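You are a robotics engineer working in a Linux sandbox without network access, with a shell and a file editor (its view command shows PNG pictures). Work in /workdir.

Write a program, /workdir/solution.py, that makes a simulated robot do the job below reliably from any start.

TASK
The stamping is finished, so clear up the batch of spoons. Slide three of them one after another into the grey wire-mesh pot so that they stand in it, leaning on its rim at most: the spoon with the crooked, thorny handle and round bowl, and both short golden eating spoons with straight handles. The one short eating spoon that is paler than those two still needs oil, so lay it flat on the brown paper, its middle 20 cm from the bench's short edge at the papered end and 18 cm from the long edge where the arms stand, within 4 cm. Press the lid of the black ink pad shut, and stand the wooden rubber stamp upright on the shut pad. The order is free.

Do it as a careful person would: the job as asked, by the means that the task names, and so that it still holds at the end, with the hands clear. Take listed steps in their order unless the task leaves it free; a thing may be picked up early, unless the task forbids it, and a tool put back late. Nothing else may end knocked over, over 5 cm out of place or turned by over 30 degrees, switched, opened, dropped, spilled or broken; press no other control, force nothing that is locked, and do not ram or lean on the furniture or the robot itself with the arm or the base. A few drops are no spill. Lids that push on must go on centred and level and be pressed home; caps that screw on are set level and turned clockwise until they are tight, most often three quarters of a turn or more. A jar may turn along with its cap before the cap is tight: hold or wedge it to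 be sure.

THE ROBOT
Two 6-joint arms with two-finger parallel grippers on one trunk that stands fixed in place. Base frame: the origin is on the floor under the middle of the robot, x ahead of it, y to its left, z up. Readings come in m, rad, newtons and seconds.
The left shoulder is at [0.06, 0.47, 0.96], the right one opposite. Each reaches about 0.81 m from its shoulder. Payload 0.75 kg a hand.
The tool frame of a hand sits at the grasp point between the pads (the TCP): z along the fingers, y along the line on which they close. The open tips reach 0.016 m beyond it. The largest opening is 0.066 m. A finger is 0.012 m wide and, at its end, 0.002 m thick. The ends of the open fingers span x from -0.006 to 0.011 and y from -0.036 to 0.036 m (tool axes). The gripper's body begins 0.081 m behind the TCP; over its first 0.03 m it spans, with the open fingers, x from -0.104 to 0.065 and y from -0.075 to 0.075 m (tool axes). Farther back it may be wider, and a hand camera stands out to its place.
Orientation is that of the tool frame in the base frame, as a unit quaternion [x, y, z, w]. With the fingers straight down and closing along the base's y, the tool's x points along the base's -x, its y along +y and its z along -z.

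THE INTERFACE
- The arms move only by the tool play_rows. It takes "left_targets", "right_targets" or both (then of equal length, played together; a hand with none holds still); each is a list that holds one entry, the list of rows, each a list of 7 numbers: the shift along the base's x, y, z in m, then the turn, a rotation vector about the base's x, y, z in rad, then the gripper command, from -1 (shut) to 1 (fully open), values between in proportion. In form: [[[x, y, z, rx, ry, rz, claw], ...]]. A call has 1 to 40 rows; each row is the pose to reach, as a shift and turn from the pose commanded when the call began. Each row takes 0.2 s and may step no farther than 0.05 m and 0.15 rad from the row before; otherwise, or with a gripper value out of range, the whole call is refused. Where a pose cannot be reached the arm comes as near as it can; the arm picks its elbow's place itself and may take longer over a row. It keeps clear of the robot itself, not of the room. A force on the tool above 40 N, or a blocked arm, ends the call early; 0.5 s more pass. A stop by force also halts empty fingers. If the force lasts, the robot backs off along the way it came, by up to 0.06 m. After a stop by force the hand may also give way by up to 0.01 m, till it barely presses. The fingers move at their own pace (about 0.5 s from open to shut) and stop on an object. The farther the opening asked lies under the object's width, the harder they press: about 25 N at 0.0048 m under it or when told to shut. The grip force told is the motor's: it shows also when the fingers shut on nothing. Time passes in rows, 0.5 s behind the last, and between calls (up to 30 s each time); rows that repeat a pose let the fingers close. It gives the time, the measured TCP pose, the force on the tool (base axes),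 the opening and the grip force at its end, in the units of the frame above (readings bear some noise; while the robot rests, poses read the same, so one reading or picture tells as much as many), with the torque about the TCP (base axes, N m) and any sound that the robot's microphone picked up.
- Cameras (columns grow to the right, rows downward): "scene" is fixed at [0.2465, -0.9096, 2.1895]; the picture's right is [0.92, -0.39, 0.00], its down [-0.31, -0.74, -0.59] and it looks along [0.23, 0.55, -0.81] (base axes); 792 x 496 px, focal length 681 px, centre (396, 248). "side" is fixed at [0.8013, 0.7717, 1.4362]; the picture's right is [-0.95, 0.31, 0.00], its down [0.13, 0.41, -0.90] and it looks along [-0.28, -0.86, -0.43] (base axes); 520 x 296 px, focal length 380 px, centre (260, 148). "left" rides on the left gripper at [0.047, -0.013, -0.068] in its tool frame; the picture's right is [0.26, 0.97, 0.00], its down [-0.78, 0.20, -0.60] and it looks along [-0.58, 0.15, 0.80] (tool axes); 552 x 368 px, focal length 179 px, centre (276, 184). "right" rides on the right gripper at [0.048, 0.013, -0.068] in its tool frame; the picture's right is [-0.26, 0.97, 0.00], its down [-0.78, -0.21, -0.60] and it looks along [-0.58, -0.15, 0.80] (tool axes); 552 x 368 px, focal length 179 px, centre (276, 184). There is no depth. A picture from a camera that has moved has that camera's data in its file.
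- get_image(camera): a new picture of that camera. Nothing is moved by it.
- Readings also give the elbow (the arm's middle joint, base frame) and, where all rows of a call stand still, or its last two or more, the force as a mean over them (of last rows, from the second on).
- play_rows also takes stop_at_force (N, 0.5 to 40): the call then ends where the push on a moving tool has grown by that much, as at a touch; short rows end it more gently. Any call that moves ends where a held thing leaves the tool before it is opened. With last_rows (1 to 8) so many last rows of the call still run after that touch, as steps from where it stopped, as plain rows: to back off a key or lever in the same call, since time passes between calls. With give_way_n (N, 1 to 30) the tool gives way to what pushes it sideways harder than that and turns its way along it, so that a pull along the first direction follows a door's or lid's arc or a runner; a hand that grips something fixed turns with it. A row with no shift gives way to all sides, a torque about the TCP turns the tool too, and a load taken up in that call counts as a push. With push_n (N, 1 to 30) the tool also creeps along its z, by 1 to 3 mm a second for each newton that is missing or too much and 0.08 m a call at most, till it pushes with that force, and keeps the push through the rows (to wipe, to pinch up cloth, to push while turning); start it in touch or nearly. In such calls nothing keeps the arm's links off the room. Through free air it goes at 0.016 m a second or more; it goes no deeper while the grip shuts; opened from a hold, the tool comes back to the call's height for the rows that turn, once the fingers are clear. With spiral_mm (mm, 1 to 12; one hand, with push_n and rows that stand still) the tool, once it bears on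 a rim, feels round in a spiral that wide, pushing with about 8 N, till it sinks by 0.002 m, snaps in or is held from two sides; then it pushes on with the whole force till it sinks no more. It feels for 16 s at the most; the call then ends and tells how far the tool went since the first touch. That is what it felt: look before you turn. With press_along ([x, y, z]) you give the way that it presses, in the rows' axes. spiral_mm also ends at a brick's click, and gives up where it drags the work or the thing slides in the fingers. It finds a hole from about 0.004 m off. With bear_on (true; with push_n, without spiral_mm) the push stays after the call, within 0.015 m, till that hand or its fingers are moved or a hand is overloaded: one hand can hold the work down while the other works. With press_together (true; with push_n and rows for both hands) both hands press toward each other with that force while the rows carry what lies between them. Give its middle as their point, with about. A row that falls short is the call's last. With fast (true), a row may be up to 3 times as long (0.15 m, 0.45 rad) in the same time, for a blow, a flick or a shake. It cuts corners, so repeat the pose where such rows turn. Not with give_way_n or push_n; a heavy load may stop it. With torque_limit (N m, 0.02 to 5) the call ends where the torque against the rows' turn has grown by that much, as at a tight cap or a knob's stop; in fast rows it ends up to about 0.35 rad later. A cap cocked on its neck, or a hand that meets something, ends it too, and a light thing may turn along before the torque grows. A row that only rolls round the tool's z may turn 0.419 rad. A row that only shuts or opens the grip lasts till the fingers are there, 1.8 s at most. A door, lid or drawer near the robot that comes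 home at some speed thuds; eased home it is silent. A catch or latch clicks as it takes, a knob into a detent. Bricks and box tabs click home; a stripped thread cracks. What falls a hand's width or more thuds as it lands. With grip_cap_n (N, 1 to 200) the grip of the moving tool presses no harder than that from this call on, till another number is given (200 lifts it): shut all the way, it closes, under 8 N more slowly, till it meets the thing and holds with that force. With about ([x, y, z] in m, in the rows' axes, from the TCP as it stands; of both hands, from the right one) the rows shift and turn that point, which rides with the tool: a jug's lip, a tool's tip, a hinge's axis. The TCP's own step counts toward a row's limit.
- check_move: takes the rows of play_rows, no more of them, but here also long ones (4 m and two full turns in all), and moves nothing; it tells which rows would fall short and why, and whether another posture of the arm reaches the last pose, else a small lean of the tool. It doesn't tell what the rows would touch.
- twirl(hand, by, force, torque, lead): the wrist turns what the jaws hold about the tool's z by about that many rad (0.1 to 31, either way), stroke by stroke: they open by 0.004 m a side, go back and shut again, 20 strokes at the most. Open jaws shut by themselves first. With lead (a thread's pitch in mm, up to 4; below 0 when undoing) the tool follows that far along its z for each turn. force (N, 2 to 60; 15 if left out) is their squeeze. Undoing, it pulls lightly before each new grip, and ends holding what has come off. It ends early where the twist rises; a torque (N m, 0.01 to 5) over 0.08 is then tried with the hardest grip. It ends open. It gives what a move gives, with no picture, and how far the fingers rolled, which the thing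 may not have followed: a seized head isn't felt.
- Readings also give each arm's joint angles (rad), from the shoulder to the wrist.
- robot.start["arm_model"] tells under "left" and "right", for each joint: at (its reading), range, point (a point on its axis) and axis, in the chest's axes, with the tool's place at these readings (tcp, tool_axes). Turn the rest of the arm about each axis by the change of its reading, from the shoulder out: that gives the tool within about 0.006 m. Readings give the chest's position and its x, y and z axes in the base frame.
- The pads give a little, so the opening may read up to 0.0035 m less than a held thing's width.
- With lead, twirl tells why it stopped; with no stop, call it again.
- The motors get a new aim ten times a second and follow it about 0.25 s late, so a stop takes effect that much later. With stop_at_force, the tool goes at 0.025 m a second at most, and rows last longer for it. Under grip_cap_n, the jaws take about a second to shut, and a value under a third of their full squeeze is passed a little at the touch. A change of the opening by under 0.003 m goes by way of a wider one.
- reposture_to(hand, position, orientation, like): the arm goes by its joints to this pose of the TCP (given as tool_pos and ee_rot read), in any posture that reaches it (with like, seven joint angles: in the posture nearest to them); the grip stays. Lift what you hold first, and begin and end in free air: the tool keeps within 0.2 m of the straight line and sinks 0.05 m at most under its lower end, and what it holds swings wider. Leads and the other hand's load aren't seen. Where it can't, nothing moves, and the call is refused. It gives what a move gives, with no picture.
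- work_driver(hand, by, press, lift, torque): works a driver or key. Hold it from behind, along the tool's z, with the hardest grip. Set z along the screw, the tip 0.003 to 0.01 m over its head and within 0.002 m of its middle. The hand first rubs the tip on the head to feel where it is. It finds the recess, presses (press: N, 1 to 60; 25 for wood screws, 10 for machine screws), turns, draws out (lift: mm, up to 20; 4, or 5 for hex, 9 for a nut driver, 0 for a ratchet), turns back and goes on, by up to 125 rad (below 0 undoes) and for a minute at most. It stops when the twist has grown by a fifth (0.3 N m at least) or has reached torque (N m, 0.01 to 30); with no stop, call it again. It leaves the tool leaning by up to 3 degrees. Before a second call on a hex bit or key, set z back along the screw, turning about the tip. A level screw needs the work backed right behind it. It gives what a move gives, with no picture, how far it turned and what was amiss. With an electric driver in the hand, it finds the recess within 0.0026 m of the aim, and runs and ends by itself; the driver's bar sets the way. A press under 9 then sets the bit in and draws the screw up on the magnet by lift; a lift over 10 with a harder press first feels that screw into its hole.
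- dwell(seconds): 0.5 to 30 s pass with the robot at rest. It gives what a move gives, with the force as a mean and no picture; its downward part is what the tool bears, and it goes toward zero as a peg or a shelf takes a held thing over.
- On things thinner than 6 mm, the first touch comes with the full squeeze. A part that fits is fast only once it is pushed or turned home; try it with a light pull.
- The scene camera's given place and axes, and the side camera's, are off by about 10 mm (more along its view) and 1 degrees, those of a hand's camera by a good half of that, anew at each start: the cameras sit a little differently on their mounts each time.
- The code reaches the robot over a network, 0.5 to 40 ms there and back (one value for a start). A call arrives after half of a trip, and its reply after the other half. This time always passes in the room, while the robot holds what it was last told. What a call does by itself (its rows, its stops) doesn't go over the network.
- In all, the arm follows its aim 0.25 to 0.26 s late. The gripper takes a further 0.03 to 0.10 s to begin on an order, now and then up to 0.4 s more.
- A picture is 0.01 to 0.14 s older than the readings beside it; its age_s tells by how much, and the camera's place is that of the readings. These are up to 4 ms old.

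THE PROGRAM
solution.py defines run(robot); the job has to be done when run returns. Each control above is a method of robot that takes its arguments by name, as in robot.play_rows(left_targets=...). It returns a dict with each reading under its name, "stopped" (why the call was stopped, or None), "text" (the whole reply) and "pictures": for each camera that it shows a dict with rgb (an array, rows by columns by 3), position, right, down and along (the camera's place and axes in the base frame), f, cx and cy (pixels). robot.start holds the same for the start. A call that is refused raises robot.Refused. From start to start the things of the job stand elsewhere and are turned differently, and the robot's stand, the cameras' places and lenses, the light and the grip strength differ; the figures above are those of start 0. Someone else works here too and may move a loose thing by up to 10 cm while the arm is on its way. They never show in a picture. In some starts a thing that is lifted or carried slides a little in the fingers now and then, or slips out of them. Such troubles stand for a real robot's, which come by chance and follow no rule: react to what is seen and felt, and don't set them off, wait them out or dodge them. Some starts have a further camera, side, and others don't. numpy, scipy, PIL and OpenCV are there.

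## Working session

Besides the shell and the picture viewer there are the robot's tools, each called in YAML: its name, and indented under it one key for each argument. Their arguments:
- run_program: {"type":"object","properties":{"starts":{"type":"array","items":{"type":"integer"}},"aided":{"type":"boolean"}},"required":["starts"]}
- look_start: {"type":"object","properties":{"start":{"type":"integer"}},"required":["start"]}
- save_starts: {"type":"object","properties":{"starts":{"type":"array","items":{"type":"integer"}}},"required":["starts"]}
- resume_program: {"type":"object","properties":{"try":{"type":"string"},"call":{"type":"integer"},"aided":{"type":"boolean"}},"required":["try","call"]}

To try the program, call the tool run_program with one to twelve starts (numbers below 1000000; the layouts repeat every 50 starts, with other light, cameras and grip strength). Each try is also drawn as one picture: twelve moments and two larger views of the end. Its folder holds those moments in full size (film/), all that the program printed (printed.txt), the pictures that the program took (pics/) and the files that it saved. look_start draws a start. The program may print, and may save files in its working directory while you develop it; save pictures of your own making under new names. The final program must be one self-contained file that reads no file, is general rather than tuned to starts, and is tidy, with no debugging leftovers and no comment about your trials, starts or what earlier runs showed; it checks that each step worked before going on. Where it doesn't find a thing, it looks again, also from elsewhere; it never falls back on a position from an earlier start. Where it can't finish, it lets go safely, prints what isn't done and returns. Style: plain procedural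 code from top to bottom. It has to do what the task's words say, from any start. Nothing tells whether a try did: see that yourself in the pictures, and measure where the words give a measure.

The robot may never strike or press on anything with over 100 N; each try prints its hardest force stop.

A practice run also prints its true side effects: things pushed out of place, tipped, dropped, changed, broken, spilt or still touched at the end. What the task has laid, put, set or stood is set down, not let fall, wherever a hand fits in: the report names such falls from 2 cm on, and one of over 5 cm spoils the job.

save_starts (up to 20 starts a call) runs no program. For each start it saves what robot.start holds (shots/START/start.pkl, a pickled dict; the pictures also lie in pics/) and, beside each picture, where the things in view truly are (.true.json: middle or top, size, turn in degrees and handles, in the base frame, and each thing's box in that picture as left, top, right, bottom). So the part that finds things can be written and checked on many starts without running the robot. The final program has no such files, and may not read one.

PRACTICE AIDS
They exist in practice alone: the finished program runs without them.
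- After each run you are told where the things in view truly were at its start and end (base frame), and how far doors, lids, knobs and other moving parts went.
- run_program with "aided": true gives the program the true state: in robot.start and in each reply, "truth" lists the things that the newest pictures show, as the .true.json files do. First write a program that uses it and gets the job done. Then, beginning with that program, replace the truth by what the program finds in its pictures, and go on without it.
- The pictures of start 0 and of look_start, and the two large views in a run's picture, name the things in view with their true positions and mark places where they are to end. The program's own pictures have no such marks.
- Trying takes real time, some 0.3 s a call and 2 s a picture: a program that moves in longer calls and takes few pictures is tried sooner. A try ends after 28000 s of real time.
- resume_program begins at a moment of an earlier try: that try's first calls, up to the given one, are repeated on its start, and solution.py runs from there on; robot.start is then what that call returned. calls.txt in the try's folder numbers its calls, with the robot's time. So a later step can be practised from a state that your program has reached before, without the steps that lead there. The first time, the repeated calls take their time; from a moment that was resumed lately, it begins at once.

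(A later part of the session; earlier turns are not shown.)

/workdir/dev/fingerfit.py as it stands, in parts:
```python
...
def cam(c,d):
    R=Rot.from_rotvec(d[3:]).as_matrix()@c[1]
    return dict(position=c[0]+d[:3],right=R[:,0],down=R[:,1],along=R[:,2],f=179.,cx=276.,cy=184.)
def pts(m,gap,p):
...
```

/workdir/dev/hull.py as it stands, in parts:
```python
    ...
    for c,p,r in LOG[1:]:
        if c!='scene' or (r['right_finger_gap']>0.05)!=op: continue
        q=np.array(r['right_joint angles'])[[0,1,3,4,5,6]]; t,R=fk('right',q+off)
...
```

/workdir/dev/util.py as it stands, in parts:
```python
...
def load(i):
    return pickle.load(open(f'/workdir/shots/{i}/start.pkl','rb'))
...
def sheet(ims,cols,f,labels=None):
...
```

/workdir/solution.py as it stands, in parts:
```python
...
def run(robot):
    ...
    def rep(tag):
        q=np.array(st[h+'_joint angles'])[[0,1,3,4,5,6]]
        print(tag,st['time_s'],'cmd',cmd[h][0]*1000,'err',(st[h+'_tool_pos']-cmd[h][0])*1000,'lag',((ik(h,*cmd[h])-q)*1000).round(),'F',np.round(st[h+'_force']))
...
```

```bash
mkdir -p /workdir/dev/parts; cd /workdir/dev
cat > build.sh <<'E'
#!/bin/bash
cd /workdir/dev; cat parts/[0-9]*.py > sol.py; cp sol.py ../solution.py
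for f in "$@"; do cat $f >> ../solution.py; done
E
chmod +x build.sh
cat > parts/10_head.py <<'E'
"""Clear up the spoons, shut the ink pad and stand the stamp on it.

The hands first calibrate themselves against the texture of the bench top. All things are then
found by fitting their shapes to the pictures, and each step is planned for reach and clearance,
carried out and checked. Lengths are in metres, angles in radians, places in the base frame.
"""
import itertools

import cv2
import numpy as np
from scipy.optimize import minimize
from scipy.spatial.transform import Rotation

HANDS = ("right", "left")
BENCH_Z = 0.88
UP = np.array([0.0, 0.0, 1.0])
OPEN_GAP = 0.066
TIP = 0.016                     # how far the fingertips reach beyond the TCP

ARM = {}                        # per hand: geometry, calibration and what it was last told
STATE = {}                      # the robot, its newest readings, the fixed camera and the bench map
WORLD = {}                      # the things as last seen


class Trouble(Exception):
    """A step did not work out; the main loop looks again and decides anew."""


# ---------------------------------------------------------------- geometry

def rot_z(a):
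    c, s = np.cos(a), np.sin(a)
    return np.array([[c, -s, 0.0], [s, c, 0.0], [0.0, 0.0, 1.0]])


def rot_y(a):
    c, s = np.cos(a), np.sin(a)
    return np.array([[c, 0.0, s], [0.0, 1.0, 0.0], [-s, 0.0, c]])


def rot_x(a):
    c, s = np.cos(a), np.sin(a)
    return np.array([[1.0, 0.0, 0.0], [0.0, c, -s], [0.0, s, c]])


def rot_vec(v):
    return cv2.Rodrigues(np.asarray(v, float))[0]


def turn_between(a, b):
    """The rotation vector that takes the axes a to the axes b."""
    return Rotation.from_matrix(b @ a.T).as_rotvec()


def wrap(a):
    return (a + np.pi) % (2 * np.pi) - np.pi


def length(v):
    return np.linalg.norm(v, axis=-1)


def heading(a):
    return np.array([np.cos(a), np.sin(a), 0.0])


def on_bench(xy, height=0.0):
    return np.array([xy[0], xy[1], BENCH_Z + height])


def tool_axes(azimuth, tilt, roll=0.0):
    """Fingers down, tilted so that they point toward the azimuth, then rolled about themselves."""
    return rot_z(azimuth) @ rot_y(np.pi - tilt) @ rot_z(roll)


def robust_fit(residuals, start, spread, scales):
    """Gauss-Newton fit of x near start +- spread; residuals beyond each scale in turn count less."""
    x = np.array(start, float)
    for scale in scales:
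        r = residuals(x)
        jac = np.stack([(residuals(x + 1e-5 * e) - r).ravel() / 1e-5 for e in np.eye(len(x))], 1)
        weight = np.repeat(1 / (1 + (length(r) / scale) ** 2) ** 2, r.shape[1]) / scale ** 2
        normal = jac.T @ (jac * weight[:, None]) + np.diag(1 / spread ** 2)
        x -= np.linalg.solve(normal, jac.T @ (weight * r.ravel()) + (x - start) / spread ** 2)
    return x


# ---------------------------------------------------------------- kinematics

JOINTS = [0, 1, 3, 4, 5, 6]     # the readings list a dummy joint in third place


def set_up_arms(start):
    for hand in HANDS:
        model = start["arm_model"][hand]
        point = np.array(model["point"])
        upper = point[3] - point[1]
        ARM[hand] = {
            "shoulder": point[1] + start["chest position"],
            "mirror": np.sign(model["axis"][0][2]),
            "upper": length(upper),
            "bend": np.arcsin(np.cross(UP, upper) @ model["axis"][1] / length(upper)) - model["at"][1],
            "fore": length(point[5] - point[3]),
            "tool": length(model["tcp"] - point[5]),
            "range": np.array(model["range"])[JOINTS],
            "offset": np.zeros(6),          # true joint angles less their readings
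            "slack": np.zeros(6),           # where in its friction band each joint stands, -1 to 1
            "grip": 1.0,
            "held": None,
        }
        ARM[hand]["told"] = np.array(start[hand + "_joint angles"])[JOINTS]


def arm_chain(hand, q):
    """Elbow, wrist, TCP and tool axes at the joint angles q."""
    arm = ARM[hand]
    waist = rot_z(arm["mirror"] * q[0])
    forearm = waist @ rot_y(q[1] + q[2])
    axes = forearm @ rot_z(arm["mirror"] * q[3]) @ rot_y(q[4]) @ rot_z(arm["mirror"] * q[5])
    elbow = arm["shoulder"] + arm["upper"] * (waist @ rot_y(q[1] + arm["bend"])[:, 2])
    wrist = elbow + arm["fore"] * forearm[:, 2]
    return elbow, wrist, wrist + arm["tool"] * axes[:, 2], axes


def forward(hand, q):
    return arm_chain(hand, q)[2:]


def inverse(hand, place, axes):
    """Joint angles for a tool pose (elbow up, wrist bent down), or None if it is out of easy reach."""
    arm = ARM[hand]
    w = place - arm["tool"] * axes[:, 2] - arm["shoulder"]
    cos_elbow = (w @ w - arm["upper"] ** 2 - arm["fore"] ** 2) / (2 * arm["upper"] * arm["fore"])
    if abs(cos_elbow) > 0.96:
        return None
    elbow = np.arccos(cos_elbow)
    azimuth = np.arctan2(w[1], w[0])
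    lean = np.arctan2(np.hypot(w[0], w[1]), w[2]) - np.arctan2(
        arm["fore"] * np.sin(elbow), arm["upper"] + arm["fore"] * cos_elbow)
    m = (rot_z(azimuth) @ rot_y(lean + elbow)).T @ axes
    q = np.array([azimuth, lean - arm["bend"], elbow + arm["bend"], np.arctan2(m[1, 2], m[0, 2]),
                  np.arccos(np.clip(m[2, 2], -1, 1)), np.arctan2(m[2, 1], -m[2, 0])])
    q[[0, 3, 5]] *= arm["mirror"]
    reading = q - arm["offset"]
    within = np.all(reading > arm["range"][:, 0] + 0.08) and np.all(reading < arm["range"][:, 1] - 0.08)
    return q if within and q[4] > 0.3 and abs(q[3]) < 1.7 else None


def read_joints(hand):
    return np.array(STATE["readings"][hand + "_joint angles"])[JOINTS]


def joints(hand):
    return read_joints(hand) + ARM[hand]["offset"]


def tool_pose(hand):
    return forward(hand, joints(hand))


def finger_gap(hand):
    return STATE["readings"][hand + "_finger_gap"]


E
cat > parts/20_camera.py <<'E'
# ---------------------------------------------------------------- cameras

CELL = 0.002                    # the grid on which pictures of the bench top are compared
GRID = np.stack(np.meshgrid(np.arange(0.16, 0.96, CELL), np.arange(-0.56, 0.68, CELL), indexing="ij"), -1)


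def make_view(camera, picture):
    """A picture with its camera's data; a hand's picture also keeps the arm's readings."""
    axes = np.array([picture["right"], picture["down"], picture["along"]], float).T
    view = {"camera": camera, "rgb": np.ascontiguousarray(picture["rgb"][..., :3]), "f": picture["f"],
            "centre": np.array([picture["cx"], picture["cy"]]), "place": np.array(picture["position"], float),
            "axes": Rotation.from_matrix(axes).as_matrix()}
    if camera in HANDS:
        view["joints"], view["gap"] = read_joints(camera), finger_gap(camera)
    return view


def place_view(view, correction):
    """The view with its camera where the joint offsets, or the fixed camera's shift and turn, put it."""
    if view["camera"] in HANDS:
        place, axes = forward(view["camera"], view["joints"] + correction)
        mount_place, mount_axes = ARM[view["camera"]]["mount"]
        return dict(view, place=place + axes @ mount_place, axes=axes @ mount_axes)
    return dict(view, **shifted(STATE["scene given"], correction))


def shifted(camera, change):
    return {"place": camera["place"] + change[:3], "axes": rot_vec(change[3:]) @ camera["axes"]}


def project(view, points):
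    """Pixel coordinates of points; those behind the camera land far outside the picture."""
    local = (points - view["place"]) @ view["axes"]
    depth = local[..., 2:]
    return np.where(depth > 0.005, view["centre"] + view["f"] * local[..., :2] / np.maximum(depth, 0.005), -9e3)


def back_project(view, pixels, z=BENCH_Z):
    rays = np.c_[(pixels - view["centre"]) / view["f"], np.ones(len(pixels))] @ view["axes"].T
    return view["place"] + rays * ((z - view["place"][2]) / rays[:, 2:])


def sample(image, pixels):
    """Interpolated values of an image at pixel coordinates of any shape; zero outside it."""
    flat = (pixels.reshape(-1, 2) - 0.5).astype(np.float32)
    block = np.zeros((-(-len(flat) // 1024) * 1024, 2), np.float32)
    block[:len(flat)] = flat
    values = cv2.remap(image, block.reshape(-1, 1024, 2), None, cv2.INTER_LINEAR)
    return values.reshape(len(block), -1)[:len(flat)].reshape(pixels.shape[:-1] + image.shape[2:])


def blur(image, sigma):
    return cv2.GaussianBlur(image, (0, 0), sigma)


def grow(mask, size):
    return cv2.dilate(mask.astype(np.uint8), np.ones((size, size), np.uint8)) > 0


def plane(cells, height=0.0):
    return np.dstack([cells, np.full(cells.shape[:2], BENCH_Z + height)])


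# ---------------------------------------------------------------- calibration

def finger_edges(gap):
    """The fingers' outer, end and inner edges that a hand's camera sees, as pairs of tool points."""
    edges = []
    for side in (-1, 1):
        y = side * gap / 2
        near, far = (0.0085, y, 0.0162), (-0.0012, y, 0.0162)
        three = [((0.0085, y + side * 0.0022, 0.0162), (0.0148, y + side * 0.0147, -0.0138)),
                 (far, near), ((-0.0187, y + side * 0.0047, -0.0338), far)]
        edges += [edge[::side] for edge in three]
    return np.array(edges)


def edge_normals(ends):
    along = ends[..., 1, :] - ends[..., 0, :]
    return np.stack([along[..., 1], -along[..., 0]], -1) / length(along)[..., None]


def calibrate_mount(hand, views):
    """Find where the camera sits on the hand from the outline of the open fingers."""
    place, axes = forward(hand, views[0]["joints"])
    given = dict(views[0], place=axes.T @ (views[0]["place"] - place), axes=axes.T @ views[0]["axes"])
    grey = np.max([view["rgb"].mean(2) for view in views], 0).astype(np.float32)
    edges = finger_edges(views[0]["gap"])
    which = np.repeat(np.arange(6), [14, 3, 14] * 2)
    share = np.concatenate([np.linspace(0.15, 0.85, n) for n in [14, 3, 14] * 2])[:, None]
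    points = edges[which, 0] * (1 - share) + edges[which, 1] * share

    outward = edge_normals(project(given, edges))[which]
    shifts = np.array(list(itertools.product(np.arange(-0.018, 0.019, 0.0015), repeat=3)))
    pixels = project(given, points - shifts[:, None])
    soft = np.clip(blur(grey, 1.5), 40, 100)
    contrast = (sample(soft, pixels + 3 * outward) - sample(soft, pixels - 3 * outward)).mean(1)
    change = np.r_[shifts[contrast.argmax()], 0, 0, 0]

    for reach in (6, 3):
        camera = dict(given, **shifted(given, change))
        outward = edge_normals(project(camera, edges))[which][:, None]
        across = project(camera, points)[:, None] + np.arange(-reach, reach, 0.25)[:, None] * outward
        step = sample(grey, across + 0.75 * outward) - sample(grey, across - 0.75 * outward)
        found = across[np.arange(len(points)), step.argmax(1)]

        def misses(x):
            ends = project(dict(given, **shifted(given, change + x)), edges)
            return ((found - ends[which, 0]) * edge_normals(ends)[which]).sum(1, keepdims=True)

        change = change + robust_fit(misses, -change * [0, 0, 0, 1, 1, 1], np.repeat([0.01, 0.007], 3),
                                     (4, 2, 1, 1, 0.6, 0.6))
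    if np.median(abs(misses(np.zeros(6)))) > 3:
        raise Trouble("the fingers of the %s hand were not found in its pictures" % hand)
    mount = shifted(given, change)
    ARM[hand]["mount"] = mount["place"], mount["axes"]


def finger_mask(view):
    """Where in a hand's picture its own fingers are."""
    mount_place, mount_axes = ARM[view["camera"]]["mount"]
    ends = project(dict(view, place=mount_place, axes=mount_axes), finger_edges(view["gap"]))
    wedges = np.zeros(view["rgb"].shape[:2], np.uint8)
    for side, three in zip((-1, 1), (ends[:3], ends[3:])):
        outer, _, inner = three[:, ::side]
        corners = [outer[0] + 12 * (outer[1] - outer[0]), outer[0], inner[1], inner[1] + 12 * (inner[0] - inner[1])]
        cv2.fillPoly(wedges, [np.int32(corners)], 1)
    below = np.arange(len(wedges))[:, None] > ends[..., 1].min() + 25
    dark = view["rgb"].max(2) < 90
    return grow(wedges, 7) | grow(dark & below & grow(wedges, 91), 5)


def bench_texture(view):
    """The fine pattern of the bench top on the grid, and how far each cell can be trusted."""
    points = plane(GRID)
    pixels = project(view, points)
    height = view["place"][2] - BENCH_Z
    grey = np.log(view["rgb"].astype(np.float32).mean(2) + 8)
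    grey = blur(grey, np.clip(0.4 * CELL * view["f"] / height, 0.3, 1.5))
    usable = ~grow(view["rgb"].max(2) < 65, 5)
    if view["camera"] in HANDS:
        usable &= ~finger_mask(view)
    distance = length(points - view["place"])
    seen = ((sample(usable.astype(np.float32), pixels) > 0.99) & (distance < 2.6 * height)).astype(np.float32)
    flat = sample(grey, pixels) * seen
    fine, coarse = (blur(flat, s) / (blur(seen, s) + 1e-4) for s in (0.8, 4))
    footprint = distance ** 2 / height / view["f"]
    return np.tanh((fine - coarse) / 0.04) * seen, seen / (1 + (footprint / 0.003) ** 2).astype(np.float32)


def match_patches(texture, reference, reach, half, stride):
    """Pairs of places on the grid at which two textures show the same patch of bench."""
    (pattern, trust), (other, other_trust) = texture, reference
    size = 2 * half + 1
    shared = cv2.blur(((trust > 0) & grow(other_trust > 0, reach)).astype(np.float32), (size, size)) > 0.9
    padded = np.pad(other, reach + half)
    here, there = [], []
    for i, j in np.argwhere(shared[half:-half:stride, half:-half:stride]) * stride + half:
        patch = pattern[i - half:i + half + 1, j - half:j + half + 1]
        fit = cv2.matchTemplate(padded[i:i + size + 2 * reach, j:j + size + 2 * reach], patch, cv2.TM_CCOEFF_NORMED)
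        a, b = np.unravel_index(fit.argmax(), fit.shape)
        if fit[a, b] > 0.45 and 0 < min(a, b) and max(a, b) < 2 * reach:
            lines = fit[a - 1:a + 2, b], fit[a, b - 1:b + 2]
            part = [(v[0] - v[2]) / min(2 * (v[0] - 2 * v[1] + v[2]), -1e-6) for v in lines]
            here.append(GRID[i, j])
            there.append(GRID[i, j] + (np.array([a, b]) + part - reach) * CELL)
    lift = np.full((len(here), 1), BENCH_Z)
    return np.c_[np.reshape(here, (-1, 2)), lift], np.c_[np.reshape(there, (-1, 2)), lift]


def consistent(here, there):
    """Those pairs of places that agree on one mapping of the bench's plane."""
    if len(here) >= 12:
        agree = cv2.findHomography(here[:, :2], there[:, :2], cv2.RANSAC, 0.003, maxIters=5000)[1]
        if agree is not None and agree.sum() >= 12:
            return here[agree.ravel() > 0], there[agree.ravel() > 0]
    return here[:0], there[:0]


def calibrate_arms(scene, hand_views):
    """Find the joint offsets of both arms and the fixed camera's true pose, and map the bench top."""
    STATE["scene given"] = {"place": scene["place"], "axes": scene["axes"]}
    views = [scene] + hand_views
    block = {"scene": slice(0, 6), "right": slice(6, 12), "left": slice(12, 18)}
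    spread = np.r_[[0.012] * 3, [0.015] * 3, [0.01, 0.015, 0.02, 0.03, 0.04, 0.05] * 2]
    fix = np.zeros(18)

    def placed(x):
        return [place_view(view, x[block[view["camera"]]]) for view in views]

    def misses(x):
        now = placed(x)
        return np.vstack([back_project(now[i], a) - back_project(now[j], b) for i, a, j, b in links])[:, :2]

    for reach, half, stride, scales in ((40, 14, 12, (0.05, 0.02, 0.01, 0.005, 0.003)),
                                        (6, 12, 12, (0.005, 0.003, 0.002)), (3, 10, 10, (0.002, 0.0015, 0.0015))):
        now = placed(fix)
        textures = [bench_texture(view) for view in now]
        links = []
        for j, i in itertools.combinations(range(len(views)), 2):
            here, there = consistent(*match_patches(textures[i], textures[j], reach, half, stride))
            links.append((i, project(now[i], here), j, project(now[j], there)))
        before = fix
        fix = before + robust_fit(lambda x: misses(before + x), np.zeros(18), spread, scales[:-1])
        fix = robust_fit(lambda x: misses(fix) + (misses(fix + 0.01 * (x - fix)) - misses(fix)) * 100,
                         np.zeros(18), spread, (1.0, 0.1)) if False else fix
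    return fix, links, misses
E
echo
```

```text
(no output)
```

```bash
cd /workdir/dev; python3 - <<'E'
import re
p='parts/10_head.py'; s=open(p).read()
s=s.replace('''def robust_fit(residuals, start, spread, scales):
    """Gauss-Newton fit of x near start +- spread; residuals beyond each scale in turn count less."""
    x = np.array(start, float)''','''def robust_fit(residuals, guess, expected, spread, scales):
    """Gauss-Newton fit of x near expected +- spread; residuals beyond each scale in turn count less."""
    x = np.array(guess, float)''').replace("(x - start) / spread","(x - expected) / spread")
open(p,'w').write(s)
p='parts/20_camera.py'; s=open(p).read()
s=s.replace("shifted(given, change + x)), edges)","shifted(given, x)), edges)")
s=s.replace('''change = change + robust_fit(misses, -change * [0, 0, 0, 1, 1, 1], np.repeat([0.01, 0.007], 3),
                                     (4, 2, 1, 1, 0.6, 0.6))
    if np.median(abs(misses(np.zeros(6)))) > 3:''','''change = robust_fit(misses, change, 0, np.repeat([0.01, 0.007], 3), (4, 2, 1, 1, 0.6, 0.6))
    if np.median(abs(misses(change))) > 1:''')
s=s[:s.index("        before = fix\n")]+'''        fix = robust_fit(misses, fix, 0, spread, scales)
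    for hand in HANDS:
        if sum(len(a) for i, a, _, _ in links if views[i]["camera"] == hand) < 100:
            raise Trouble("the %s hand could not be calibrated on the bench top" % hand)
        ARM[hand]["offset"] = ARM[hand]["usual offset"] = fix[block[hand]]
    STATE["scene fix"] = fix[block["scene"]]
    views = placed(fix)
    patterns, trusts = np.array([bench_texture(view) for view in views]).transpose(1, 0, 2, 3)
    STATE["map"] = (patterns * trusts).sum(0) / (trusts.sum(0) + 0.2), trusts.sum(0)
    return views


def register(view):
    """Line a hand's picture up with the bench map, which also trims that arm's offsets where it now is."""
    arm = ARM[view["camera"]]
    view = place_view(view, arm["offset"])
    here, there = consistent(*match_patches(bench_texture(view), STATE["map"], 4, 9, 6))
    if len(here) >= 25:
        pixels = project(view, here)
        arm["offset"] = robust_fit(lambda x: (back_project(place_view(view, x), pixels) - there)[:, :2],
                                   arm["offset"], arm["usual offset"], np.full(6, 0.002), (0.003, 0.002, 0.0015))
    return place_view(view, arm["offset"])


'''
open(p,'w').write(s)
E
./build.sh; cat > t_cal.py <<'E'
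from util import *
import sol as S, time
from scipy.spatial.transform import Rotation as Rot
D=pickle.load(open('hand_gt.pkl','rb'))
for s in(0,3,8,13):
    st,LOG,MOV=pickle.load(open(f'../runs/005_start{s}/log.pkl','rb'))
    S.STATE['readings']=st; S.set_up_arms(st)
    V={}
    for h in S.HANDS:
        V[h]=[]
        for p,t,r,n,_ in D[(s,h)]:
            if n<90: continue
            S.STATE['readings']=r; V[h].append((S.make_view(h,p),t))
    t0=time.time()
    for h in S.HANDS: S.calibrate_mount(h,[v for v,_ in V[h][:4]])
    t1=time.time()
    views=S.calibrate_arms(S.make_view('scene',st['pictures']['scene']),[v for h in S.HANDS for v,_ in V[h][:4]])
    print(s,'time',round(t1-t0,1),round(time.time()-t1,1),S.STATE['scene fix'])
    for h in S.HANDS:
        for mode in(0,1):
            E=[]; t0=time.time()
            for v,t in V[h][4:]:
                w=S.register(v) if mode else S.place_view(v,S.ARM[h]['usual offset'])
                E.append(np.r_[(w['place']-t['position'])*1000,np.degrees(Rot.from_matrix(w['axes']@np.array([t['right'],t['down'],t['along']])).as_rotvec())])
            print(' ',h,mode,np.degrees(S.ARM[h]['usual offset']).round(1),'mean',np.mean(E,0).round(1),'sd',np.std(E,0).round(1),round((time.time()-t0)/len(E),2))
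sheet([(S.STATE['map'][0]*127+128)[::-1,::-1],np.where(S.finger_mask(V['left'][0][0])[...,None],V['left'][0][0]['rgb']//2+np.uint8([100,0,0]),V['left'][0][0]['rgb'])],2,'/tmp/a.png')
print(S.ARM['left'])
E
python3 t_cal.py
```

```text
0 time 0.7 14.5 [-0.0068  0.0085 -0.0061  0.0014 -0.0085  0.0137]
  right 0 [-0.4  0.1  0.1  0.5  0.3 -2.6] mean [ 1.4  1.3 -1.  -0.4 -0.2 -0.1] sd [0.7 1.4 0.9 0.2 0.2 0.3] 0.0
  right 1 [-0.4  0.1  0.1  0.5  0.3 -2.6] mean [ 1.9  1.2 -1.5 -0.2 -0.1 -0.2] sd [0.5 1.  0.7 0.1 0.1 0.1] 0.7
  left 0 [-0.2  0.5 -1.1  1.3  0.2  2.8] mean [ 4.2 -2.5  0.2 -0.   0.2  0.1] sd [0.7 0.7 0.6 0.2 0.2 0.3] 0.0
  left 1 [-0.2  0.5 -1.1  1.3  0.2  2.8] mean [ 4.  -2.7 -0.3  0.1  0.1 -0.1] sd [0.4 0.5 0.4 0.1 0.1 0.1] 0.58
3 time 0.7 14.5 [ 0.0064 -0.0188  0.0093 -0.0022  0.0025 -0.0126]
  right 0 [-0.3 -0.7  0.6  0.5  2.3 -3.4] mean [-6.3 -0.1  1.3  0.4 -0.4 -0.2] sd [2.4 2.7 1.5 0.4 0.3 0.3] 0.0
  right 1 [-0.3 -0.7  0.6  0.5  2.3 -3.4] mean [-5.6 -1.   1.   0.3 -0.4 -0.3] sd [2.3 2.4 1.6 0.5 0.3 0.1] 0.72
  left 0 [-0.  -0.1 -0.3 -0.6  2.1 -2. ] mean [-2.1  4.6  2.1  0.   0.  -0.4] sd [0.8 0.9 0.6 0.2 0.2 0.3] 0.0
  left 1 [-0.  -0.1 -0.3 -0.6  2.1 -2. ] mean [-1.7  4.6  2.  -0.1  0.  -0.3] sd [0.6 0.9 0.6 0.1 0.1 0.1] 0.55
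8 time 0.6 16.2 [ 0.0326 -0.0128  0.0307  0.0173 -0.0093 -0.0024]
  right 0 [-0.9 -3.3  3.6  0.9 -0.8 -3.2] mean [-7.2 -9.6  6.   0.5 -0.1 -0.4] sd [3.5 1.8 4.5 0.5 0.6 0.3] 0.0
  right 1 [-0.9 -3.3  3.6  0.9 -0.8 -3.2] mean [ -6.3 -10.    5.8   0.4  -0.4  -0.3] sd [3.5 2.3 3.  0.4 0.5 0.3] 0.49
  left 0 [ 1.2 -0.9  0.4 -2.4  0.4 -0.4] mean [-4.9  1.5  5.  -0.3 -0.3  0.1] sd [0.9 1.4 1.3 0.3 0.3 0.3] 0.0
  left 1 [ 1.2 -0.9  0.4 -2.4  0.4 -0.4] mean [-4.2  2.   4.9 -0.3 -0.4  0.1] sd [0.9 1.3 1.1 0.1 0.2 0.1] 0.67
13 time 0.6 17.0 [-0.0206  0.0066 -0.0113  0.0179  0.0042  0.0123]
  right 0 [ 0.5 -0.3  0.8 -0.1  0.2 -0.6] mean [-4.3  4.2 -2.  -0.2 -0.1  0.1] sd [1.  0.9 0.6 0.2 0.1 0.1] 0.0
  right 1 [ 0.5 -0.3  0.8 -0.1  0.2 -0.6] mean [-3.5  4.2 -2.2 -0.1 -0.   0.1] sd [0.5 0.9 0.3 0.1 0.1 0. ] 0.64
  left 0 [-0.4  0.5 -0.5  0.6  2.6 -0.8] mean [-3.1  0.2 -1.2  0.1  0.1  0.2] sd [0.6 0.4 0.4 0.2 0.2 0.1] 0.0
  left 1 [-0.4  0.5 -0.5  0.6  2.6 -0.8] mean [-3.7 -0.2 -1.4  0.1  0.1  0.2] sd [0.6 0.5 0.8 0.1 0.1 0.1] 0.57
{'shoulder': array([0.06  , 0.4698, 0.9601]), 'mirror': np.float64(-1.0), 'upper': np.float64(0.30587157435760515), 'bend': np.float64(0.19605091403987482), 'fore': np.float64(0.2999585638050696), 'tool': np.float64(0.19981286244884233), 'range': array([[-3.0543,  3.0543],
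       [-1.8151,  1.2217],
       [ 0.0349,  3.1067],
       [-3.0543,  3.0543],
       [-1.8326,  2.1991],
       [-3.0543,  3.0543]]), 'offset': array([-0.0063,  0.0062, -0.0066,  0.0122,  0.0466, -0.0128]), 'slack': array([0., 0., 0., 0., 0., 0.]), 'grip': 1.0, 'held': None, 'told': array([1.045, 0.197, 1.281, 0.002, 1.674, 1.044]), 'mount': (array([ 0.0444, -0.0093, -0.0668]), array([[ 0.2574, -0.7706, -0.5831],
       [ 0.9663,  0.2027,  0.1587],
       [-0.0041, -0.6043,  0.7968]])), 'usual offset': array([-0.0077,  0.0087, -0.008 ,  0.0109,  0.0456, -0.0139])}
```

View /tmp/a.png

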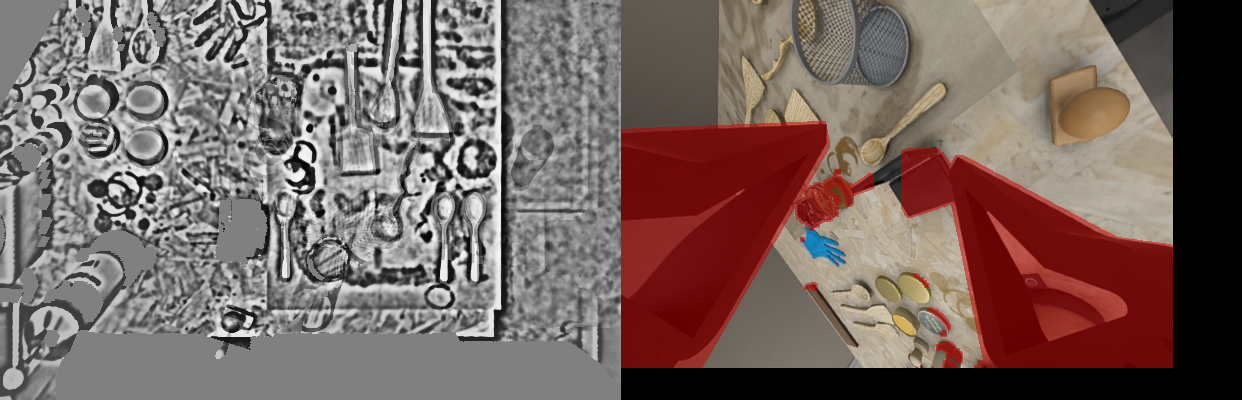

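```bash
cd /workdir; ls; ls dev dev/parts runs; cat dev/build.sh; cat dev/parts/10_head.py
```

```text
dev
pics
runs
shots
solution.py
start0
dev:
build.sh
close.pkl
closeup.py
finger.npy
fingerfit.py
fiterr.py
fric.py
fric2.py
fric3.py
gt.pkl
gthand.py
gtmap.py
hand_gt.pkl
hull.py
hull0.npy
hull1.npy
kin.py
parts
show_truth.py
sol.py
t_cal.py
util.py

dev/parts:
10_head.py
20_camera.py

runs:
004_start0
005_start0
005_start13
005_start3
005_start8
006_start13
007_start13
008_start0
#!/bin/bash
cd /workdir/dev; cat parts/[0-9]*.py > sol.py; cp sol.py ../solution.py
for f in "$@"; do cat $f >> ../solution.py; done
"""Clear up the spoons, shut the ink pad and stand the stamp on it.

The hands first calibrate themselves against the texture of the bench top. All things are then
found by fitting their shapes to the pictures, and each step is planned for reach and clearance,
carried out and checked. Lengths are in metres, angles in radians, places in the base frame.
"""
import itertools

import cv2
import numpy as np
from scipy.optimize import minimize
from scipy.spatial.transform import Rotation

HANDS = ("right", "left")
BENCH_Z = 0.88
UP = np.array([0.0, 0.0, 1.0])
OPEN_GAP = 0.066
TIP = 0.016                     # how far the fingertips reach beyond the TCP

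ARM = {}                        # per hand: geometry, calibration and what it was last told
STATE = {}                      # the robot, its newest readings, the fixed camera and the bench map
WORLD = {}                      # the things as last seen


class Trouble(Exception):
    """A step did not work out; the main loop looks again and decides anew."""


# ---------------------------------------------------------------- geometry

def rot_z(a):
    c, s = np.cos(a), np.sin(a)
    return np.array([[c, -s, 0.0], [s, c, 0.0], [0.0, 0.0, 1.0]])


def rot_y(a):
    c, s = np.cos(a), np.sin(a)
    return np.array([[c, 0.0, s], [0.0, 1.0, 0.0], [-s, 0.0, c]])


def rot_x(a):
    c, s = np.cos(a), np.sin(a)
    return np.array([[1.0, 0.0, 0.0], [0.0, c, -s], [0.0, s, c]])


def rot_vec(v):
    return cv2.Rodrigues(np.asarray(v, float))[0]


def turn_between(a, b):
    """The rotation vector that takes the axes a to the axes b."""
    return Rotation.from_matrix(b @ a.T).as_rotvec()


def wrap(a):
    return (a + np.pi) % (2 * np.pi) - np.pi


def length(v):
    return np.linalg.norm(v, axis=-1)


def heading(a):
    return np.array([np.cos(a), np.sin(a), 0.0])


def on_bench(xy, height=0.0):
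    return np.array([xy[0], xy[1], BENCH_Z + height])


def tool_axes(azimuth, tilt, roll=0.0):
    """Fingers down, tilted so that they point toward the azimuth, then rolled about themselves."""
    return rot_z(azimuth) @ rot_y(np.pi - tilt) @ rot_z(roll)


def robust_fit(residuals, guess, expected, spread, scales):
    """Gauss-Newton fit of x near expected +- spread; residuals beyond each scale in turn count less."""
    x = np.array(guess, float)
    for scale in scales:
        r = residuals(x)
        jac = np.stack([(residuals(x + 1e-5 * e) - r).ravel() / 1e-5 for e in np.eye(len(x))], 1)
        weight = np.repeat(1 / (1 + (length(r) / scale) ** 2) ** 2, r.shape[1]) / scale ** 2
        normal = jac.T @ (jac * weight[:, None]) + np.diag(1 / spread ** 2)
        x -= np.linalg.solve(normal, jac.T @ (weight * r.ravel()) + (x - expected) / spread ** 2)
    return x


# ---------------------------------------------------------------- kinematics

JOINTS = [0, 1, 3, 4, 5, 6]     # the readings list a dummy joint in third place


def set_up_arms(start):
    for hand in HANDS:
        model = start["arm_model"][hand]
        point = np.array(model["point"])
        upper = point[3] - point[1]
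        ARM[hand] = {
            "shoulder": point[1] + start["chest position"],
            "mirror": np.sign(model["axis"][0][2]),
            "upper": length(upper),
            "bend": np.arcsin(np.cross(UP, upper) @ model["axis"][1] / length(upper)) - model["at"][1],
            "fore": length(point[5] - point[3]),
            "tool": length(model["tcp"] - point[5]),
            "range": np.array(model["range"])[JOINTS],
            "offset": np.zeros(6),          # true joint angles less their readings
            "slack": np.zeros(6),           # where in its friction band each joint stands, -1 to 1
            "grip": 1.0,
            "held": None,
        }
        ARM[hand]["told"] = np.array(start[hand + "_joint angles"])[JOINTS]


def arm_chain(hand, q):
    """Elbow, wrist, TCP and tool axes at the joint angles q."""
    arm = ARM[hand]
    waist = rot_z(arm["mirror"] * q[0])
    forearm = waist @ rot_y(q[1] + q[2])
    axes = forearm @ rot_z(arm["mirror"] * q[3]) @ rot_y(q[4]) @ rot_z(arm["mirror"] * q[5])
    elbow = arm["shoulder"] + arm["upper"] * (waist @ rot_y(q[1] + arm["bend"])[:, 2])
    wrist = elbow + arm["fore"] * forearm[:, 2]
    return elbow, wrist, wrist + arm["tool"] * axes[:, 2], axes


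def forward(hand, q):
    return arm_chain(hand, q)[2:]


def inverse(hand, place, axes):
    """Joint angles for a tool pose (elbow up, wrist bent down), or None if it is out of easy reach."""
    arm = ARM[hand]
    w = place - arm["tool"] * axes[:, 2] - arm["shoulder"]
    cos_elbow = (w @ w - arm["upper"] ** 2 - arm["fore"] ** 2) / (2 * arm["upper"] * arm["fore"])
    if abs(cos_elbow) > 0.96:
        return None
    elbow = np.arccos(cos_elbow)
    azimuth = np.arctan2(w[1], w[0])
    lean = np.arctan2(np.hypot(w[0], w[1]), w[2]) - np.arctan2(
        arm["fore"] * np.sin(elbow), arm["upper"] + arm["fore"] * cos_elbow)
    m = (rot_z(azimuth) @ rot_y(lean + elbow)).T @ axes
    q = np.array([azimuth, lean - arm["bend"], elbow + arm["bend"], np.arctan2(m[1, 2], m[0, 2]),
                  np.arccos(np.clip(m[2, 2], -1, 1)), np.arctan2(m[2, 1], -m[2, 0])])
    q[[0, 3, 5]] *= arm["mirror"]
    reading = q - arm["offset"]
    within = np.all(reading > arm["range"][:, 0] + 0.08) and np.all(reading < arm["range"][:, 1] - 0.08)
    return q if within and q[4] > 0.3 and abs(q[3]) < 1.7 else None


def read_joints(hand):
    return np.array(STATE["readings"][hand + "_joint angles"])[JOINTS]


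def joints(hand):
    return read_joints(hand) + ARM[hand]["offset"]


def tool_pose(hand):
    return forward(hand, joints(hand))


def finger_gap(hand):
    return STATE["readings"][hand + "_finger_gap"]
```

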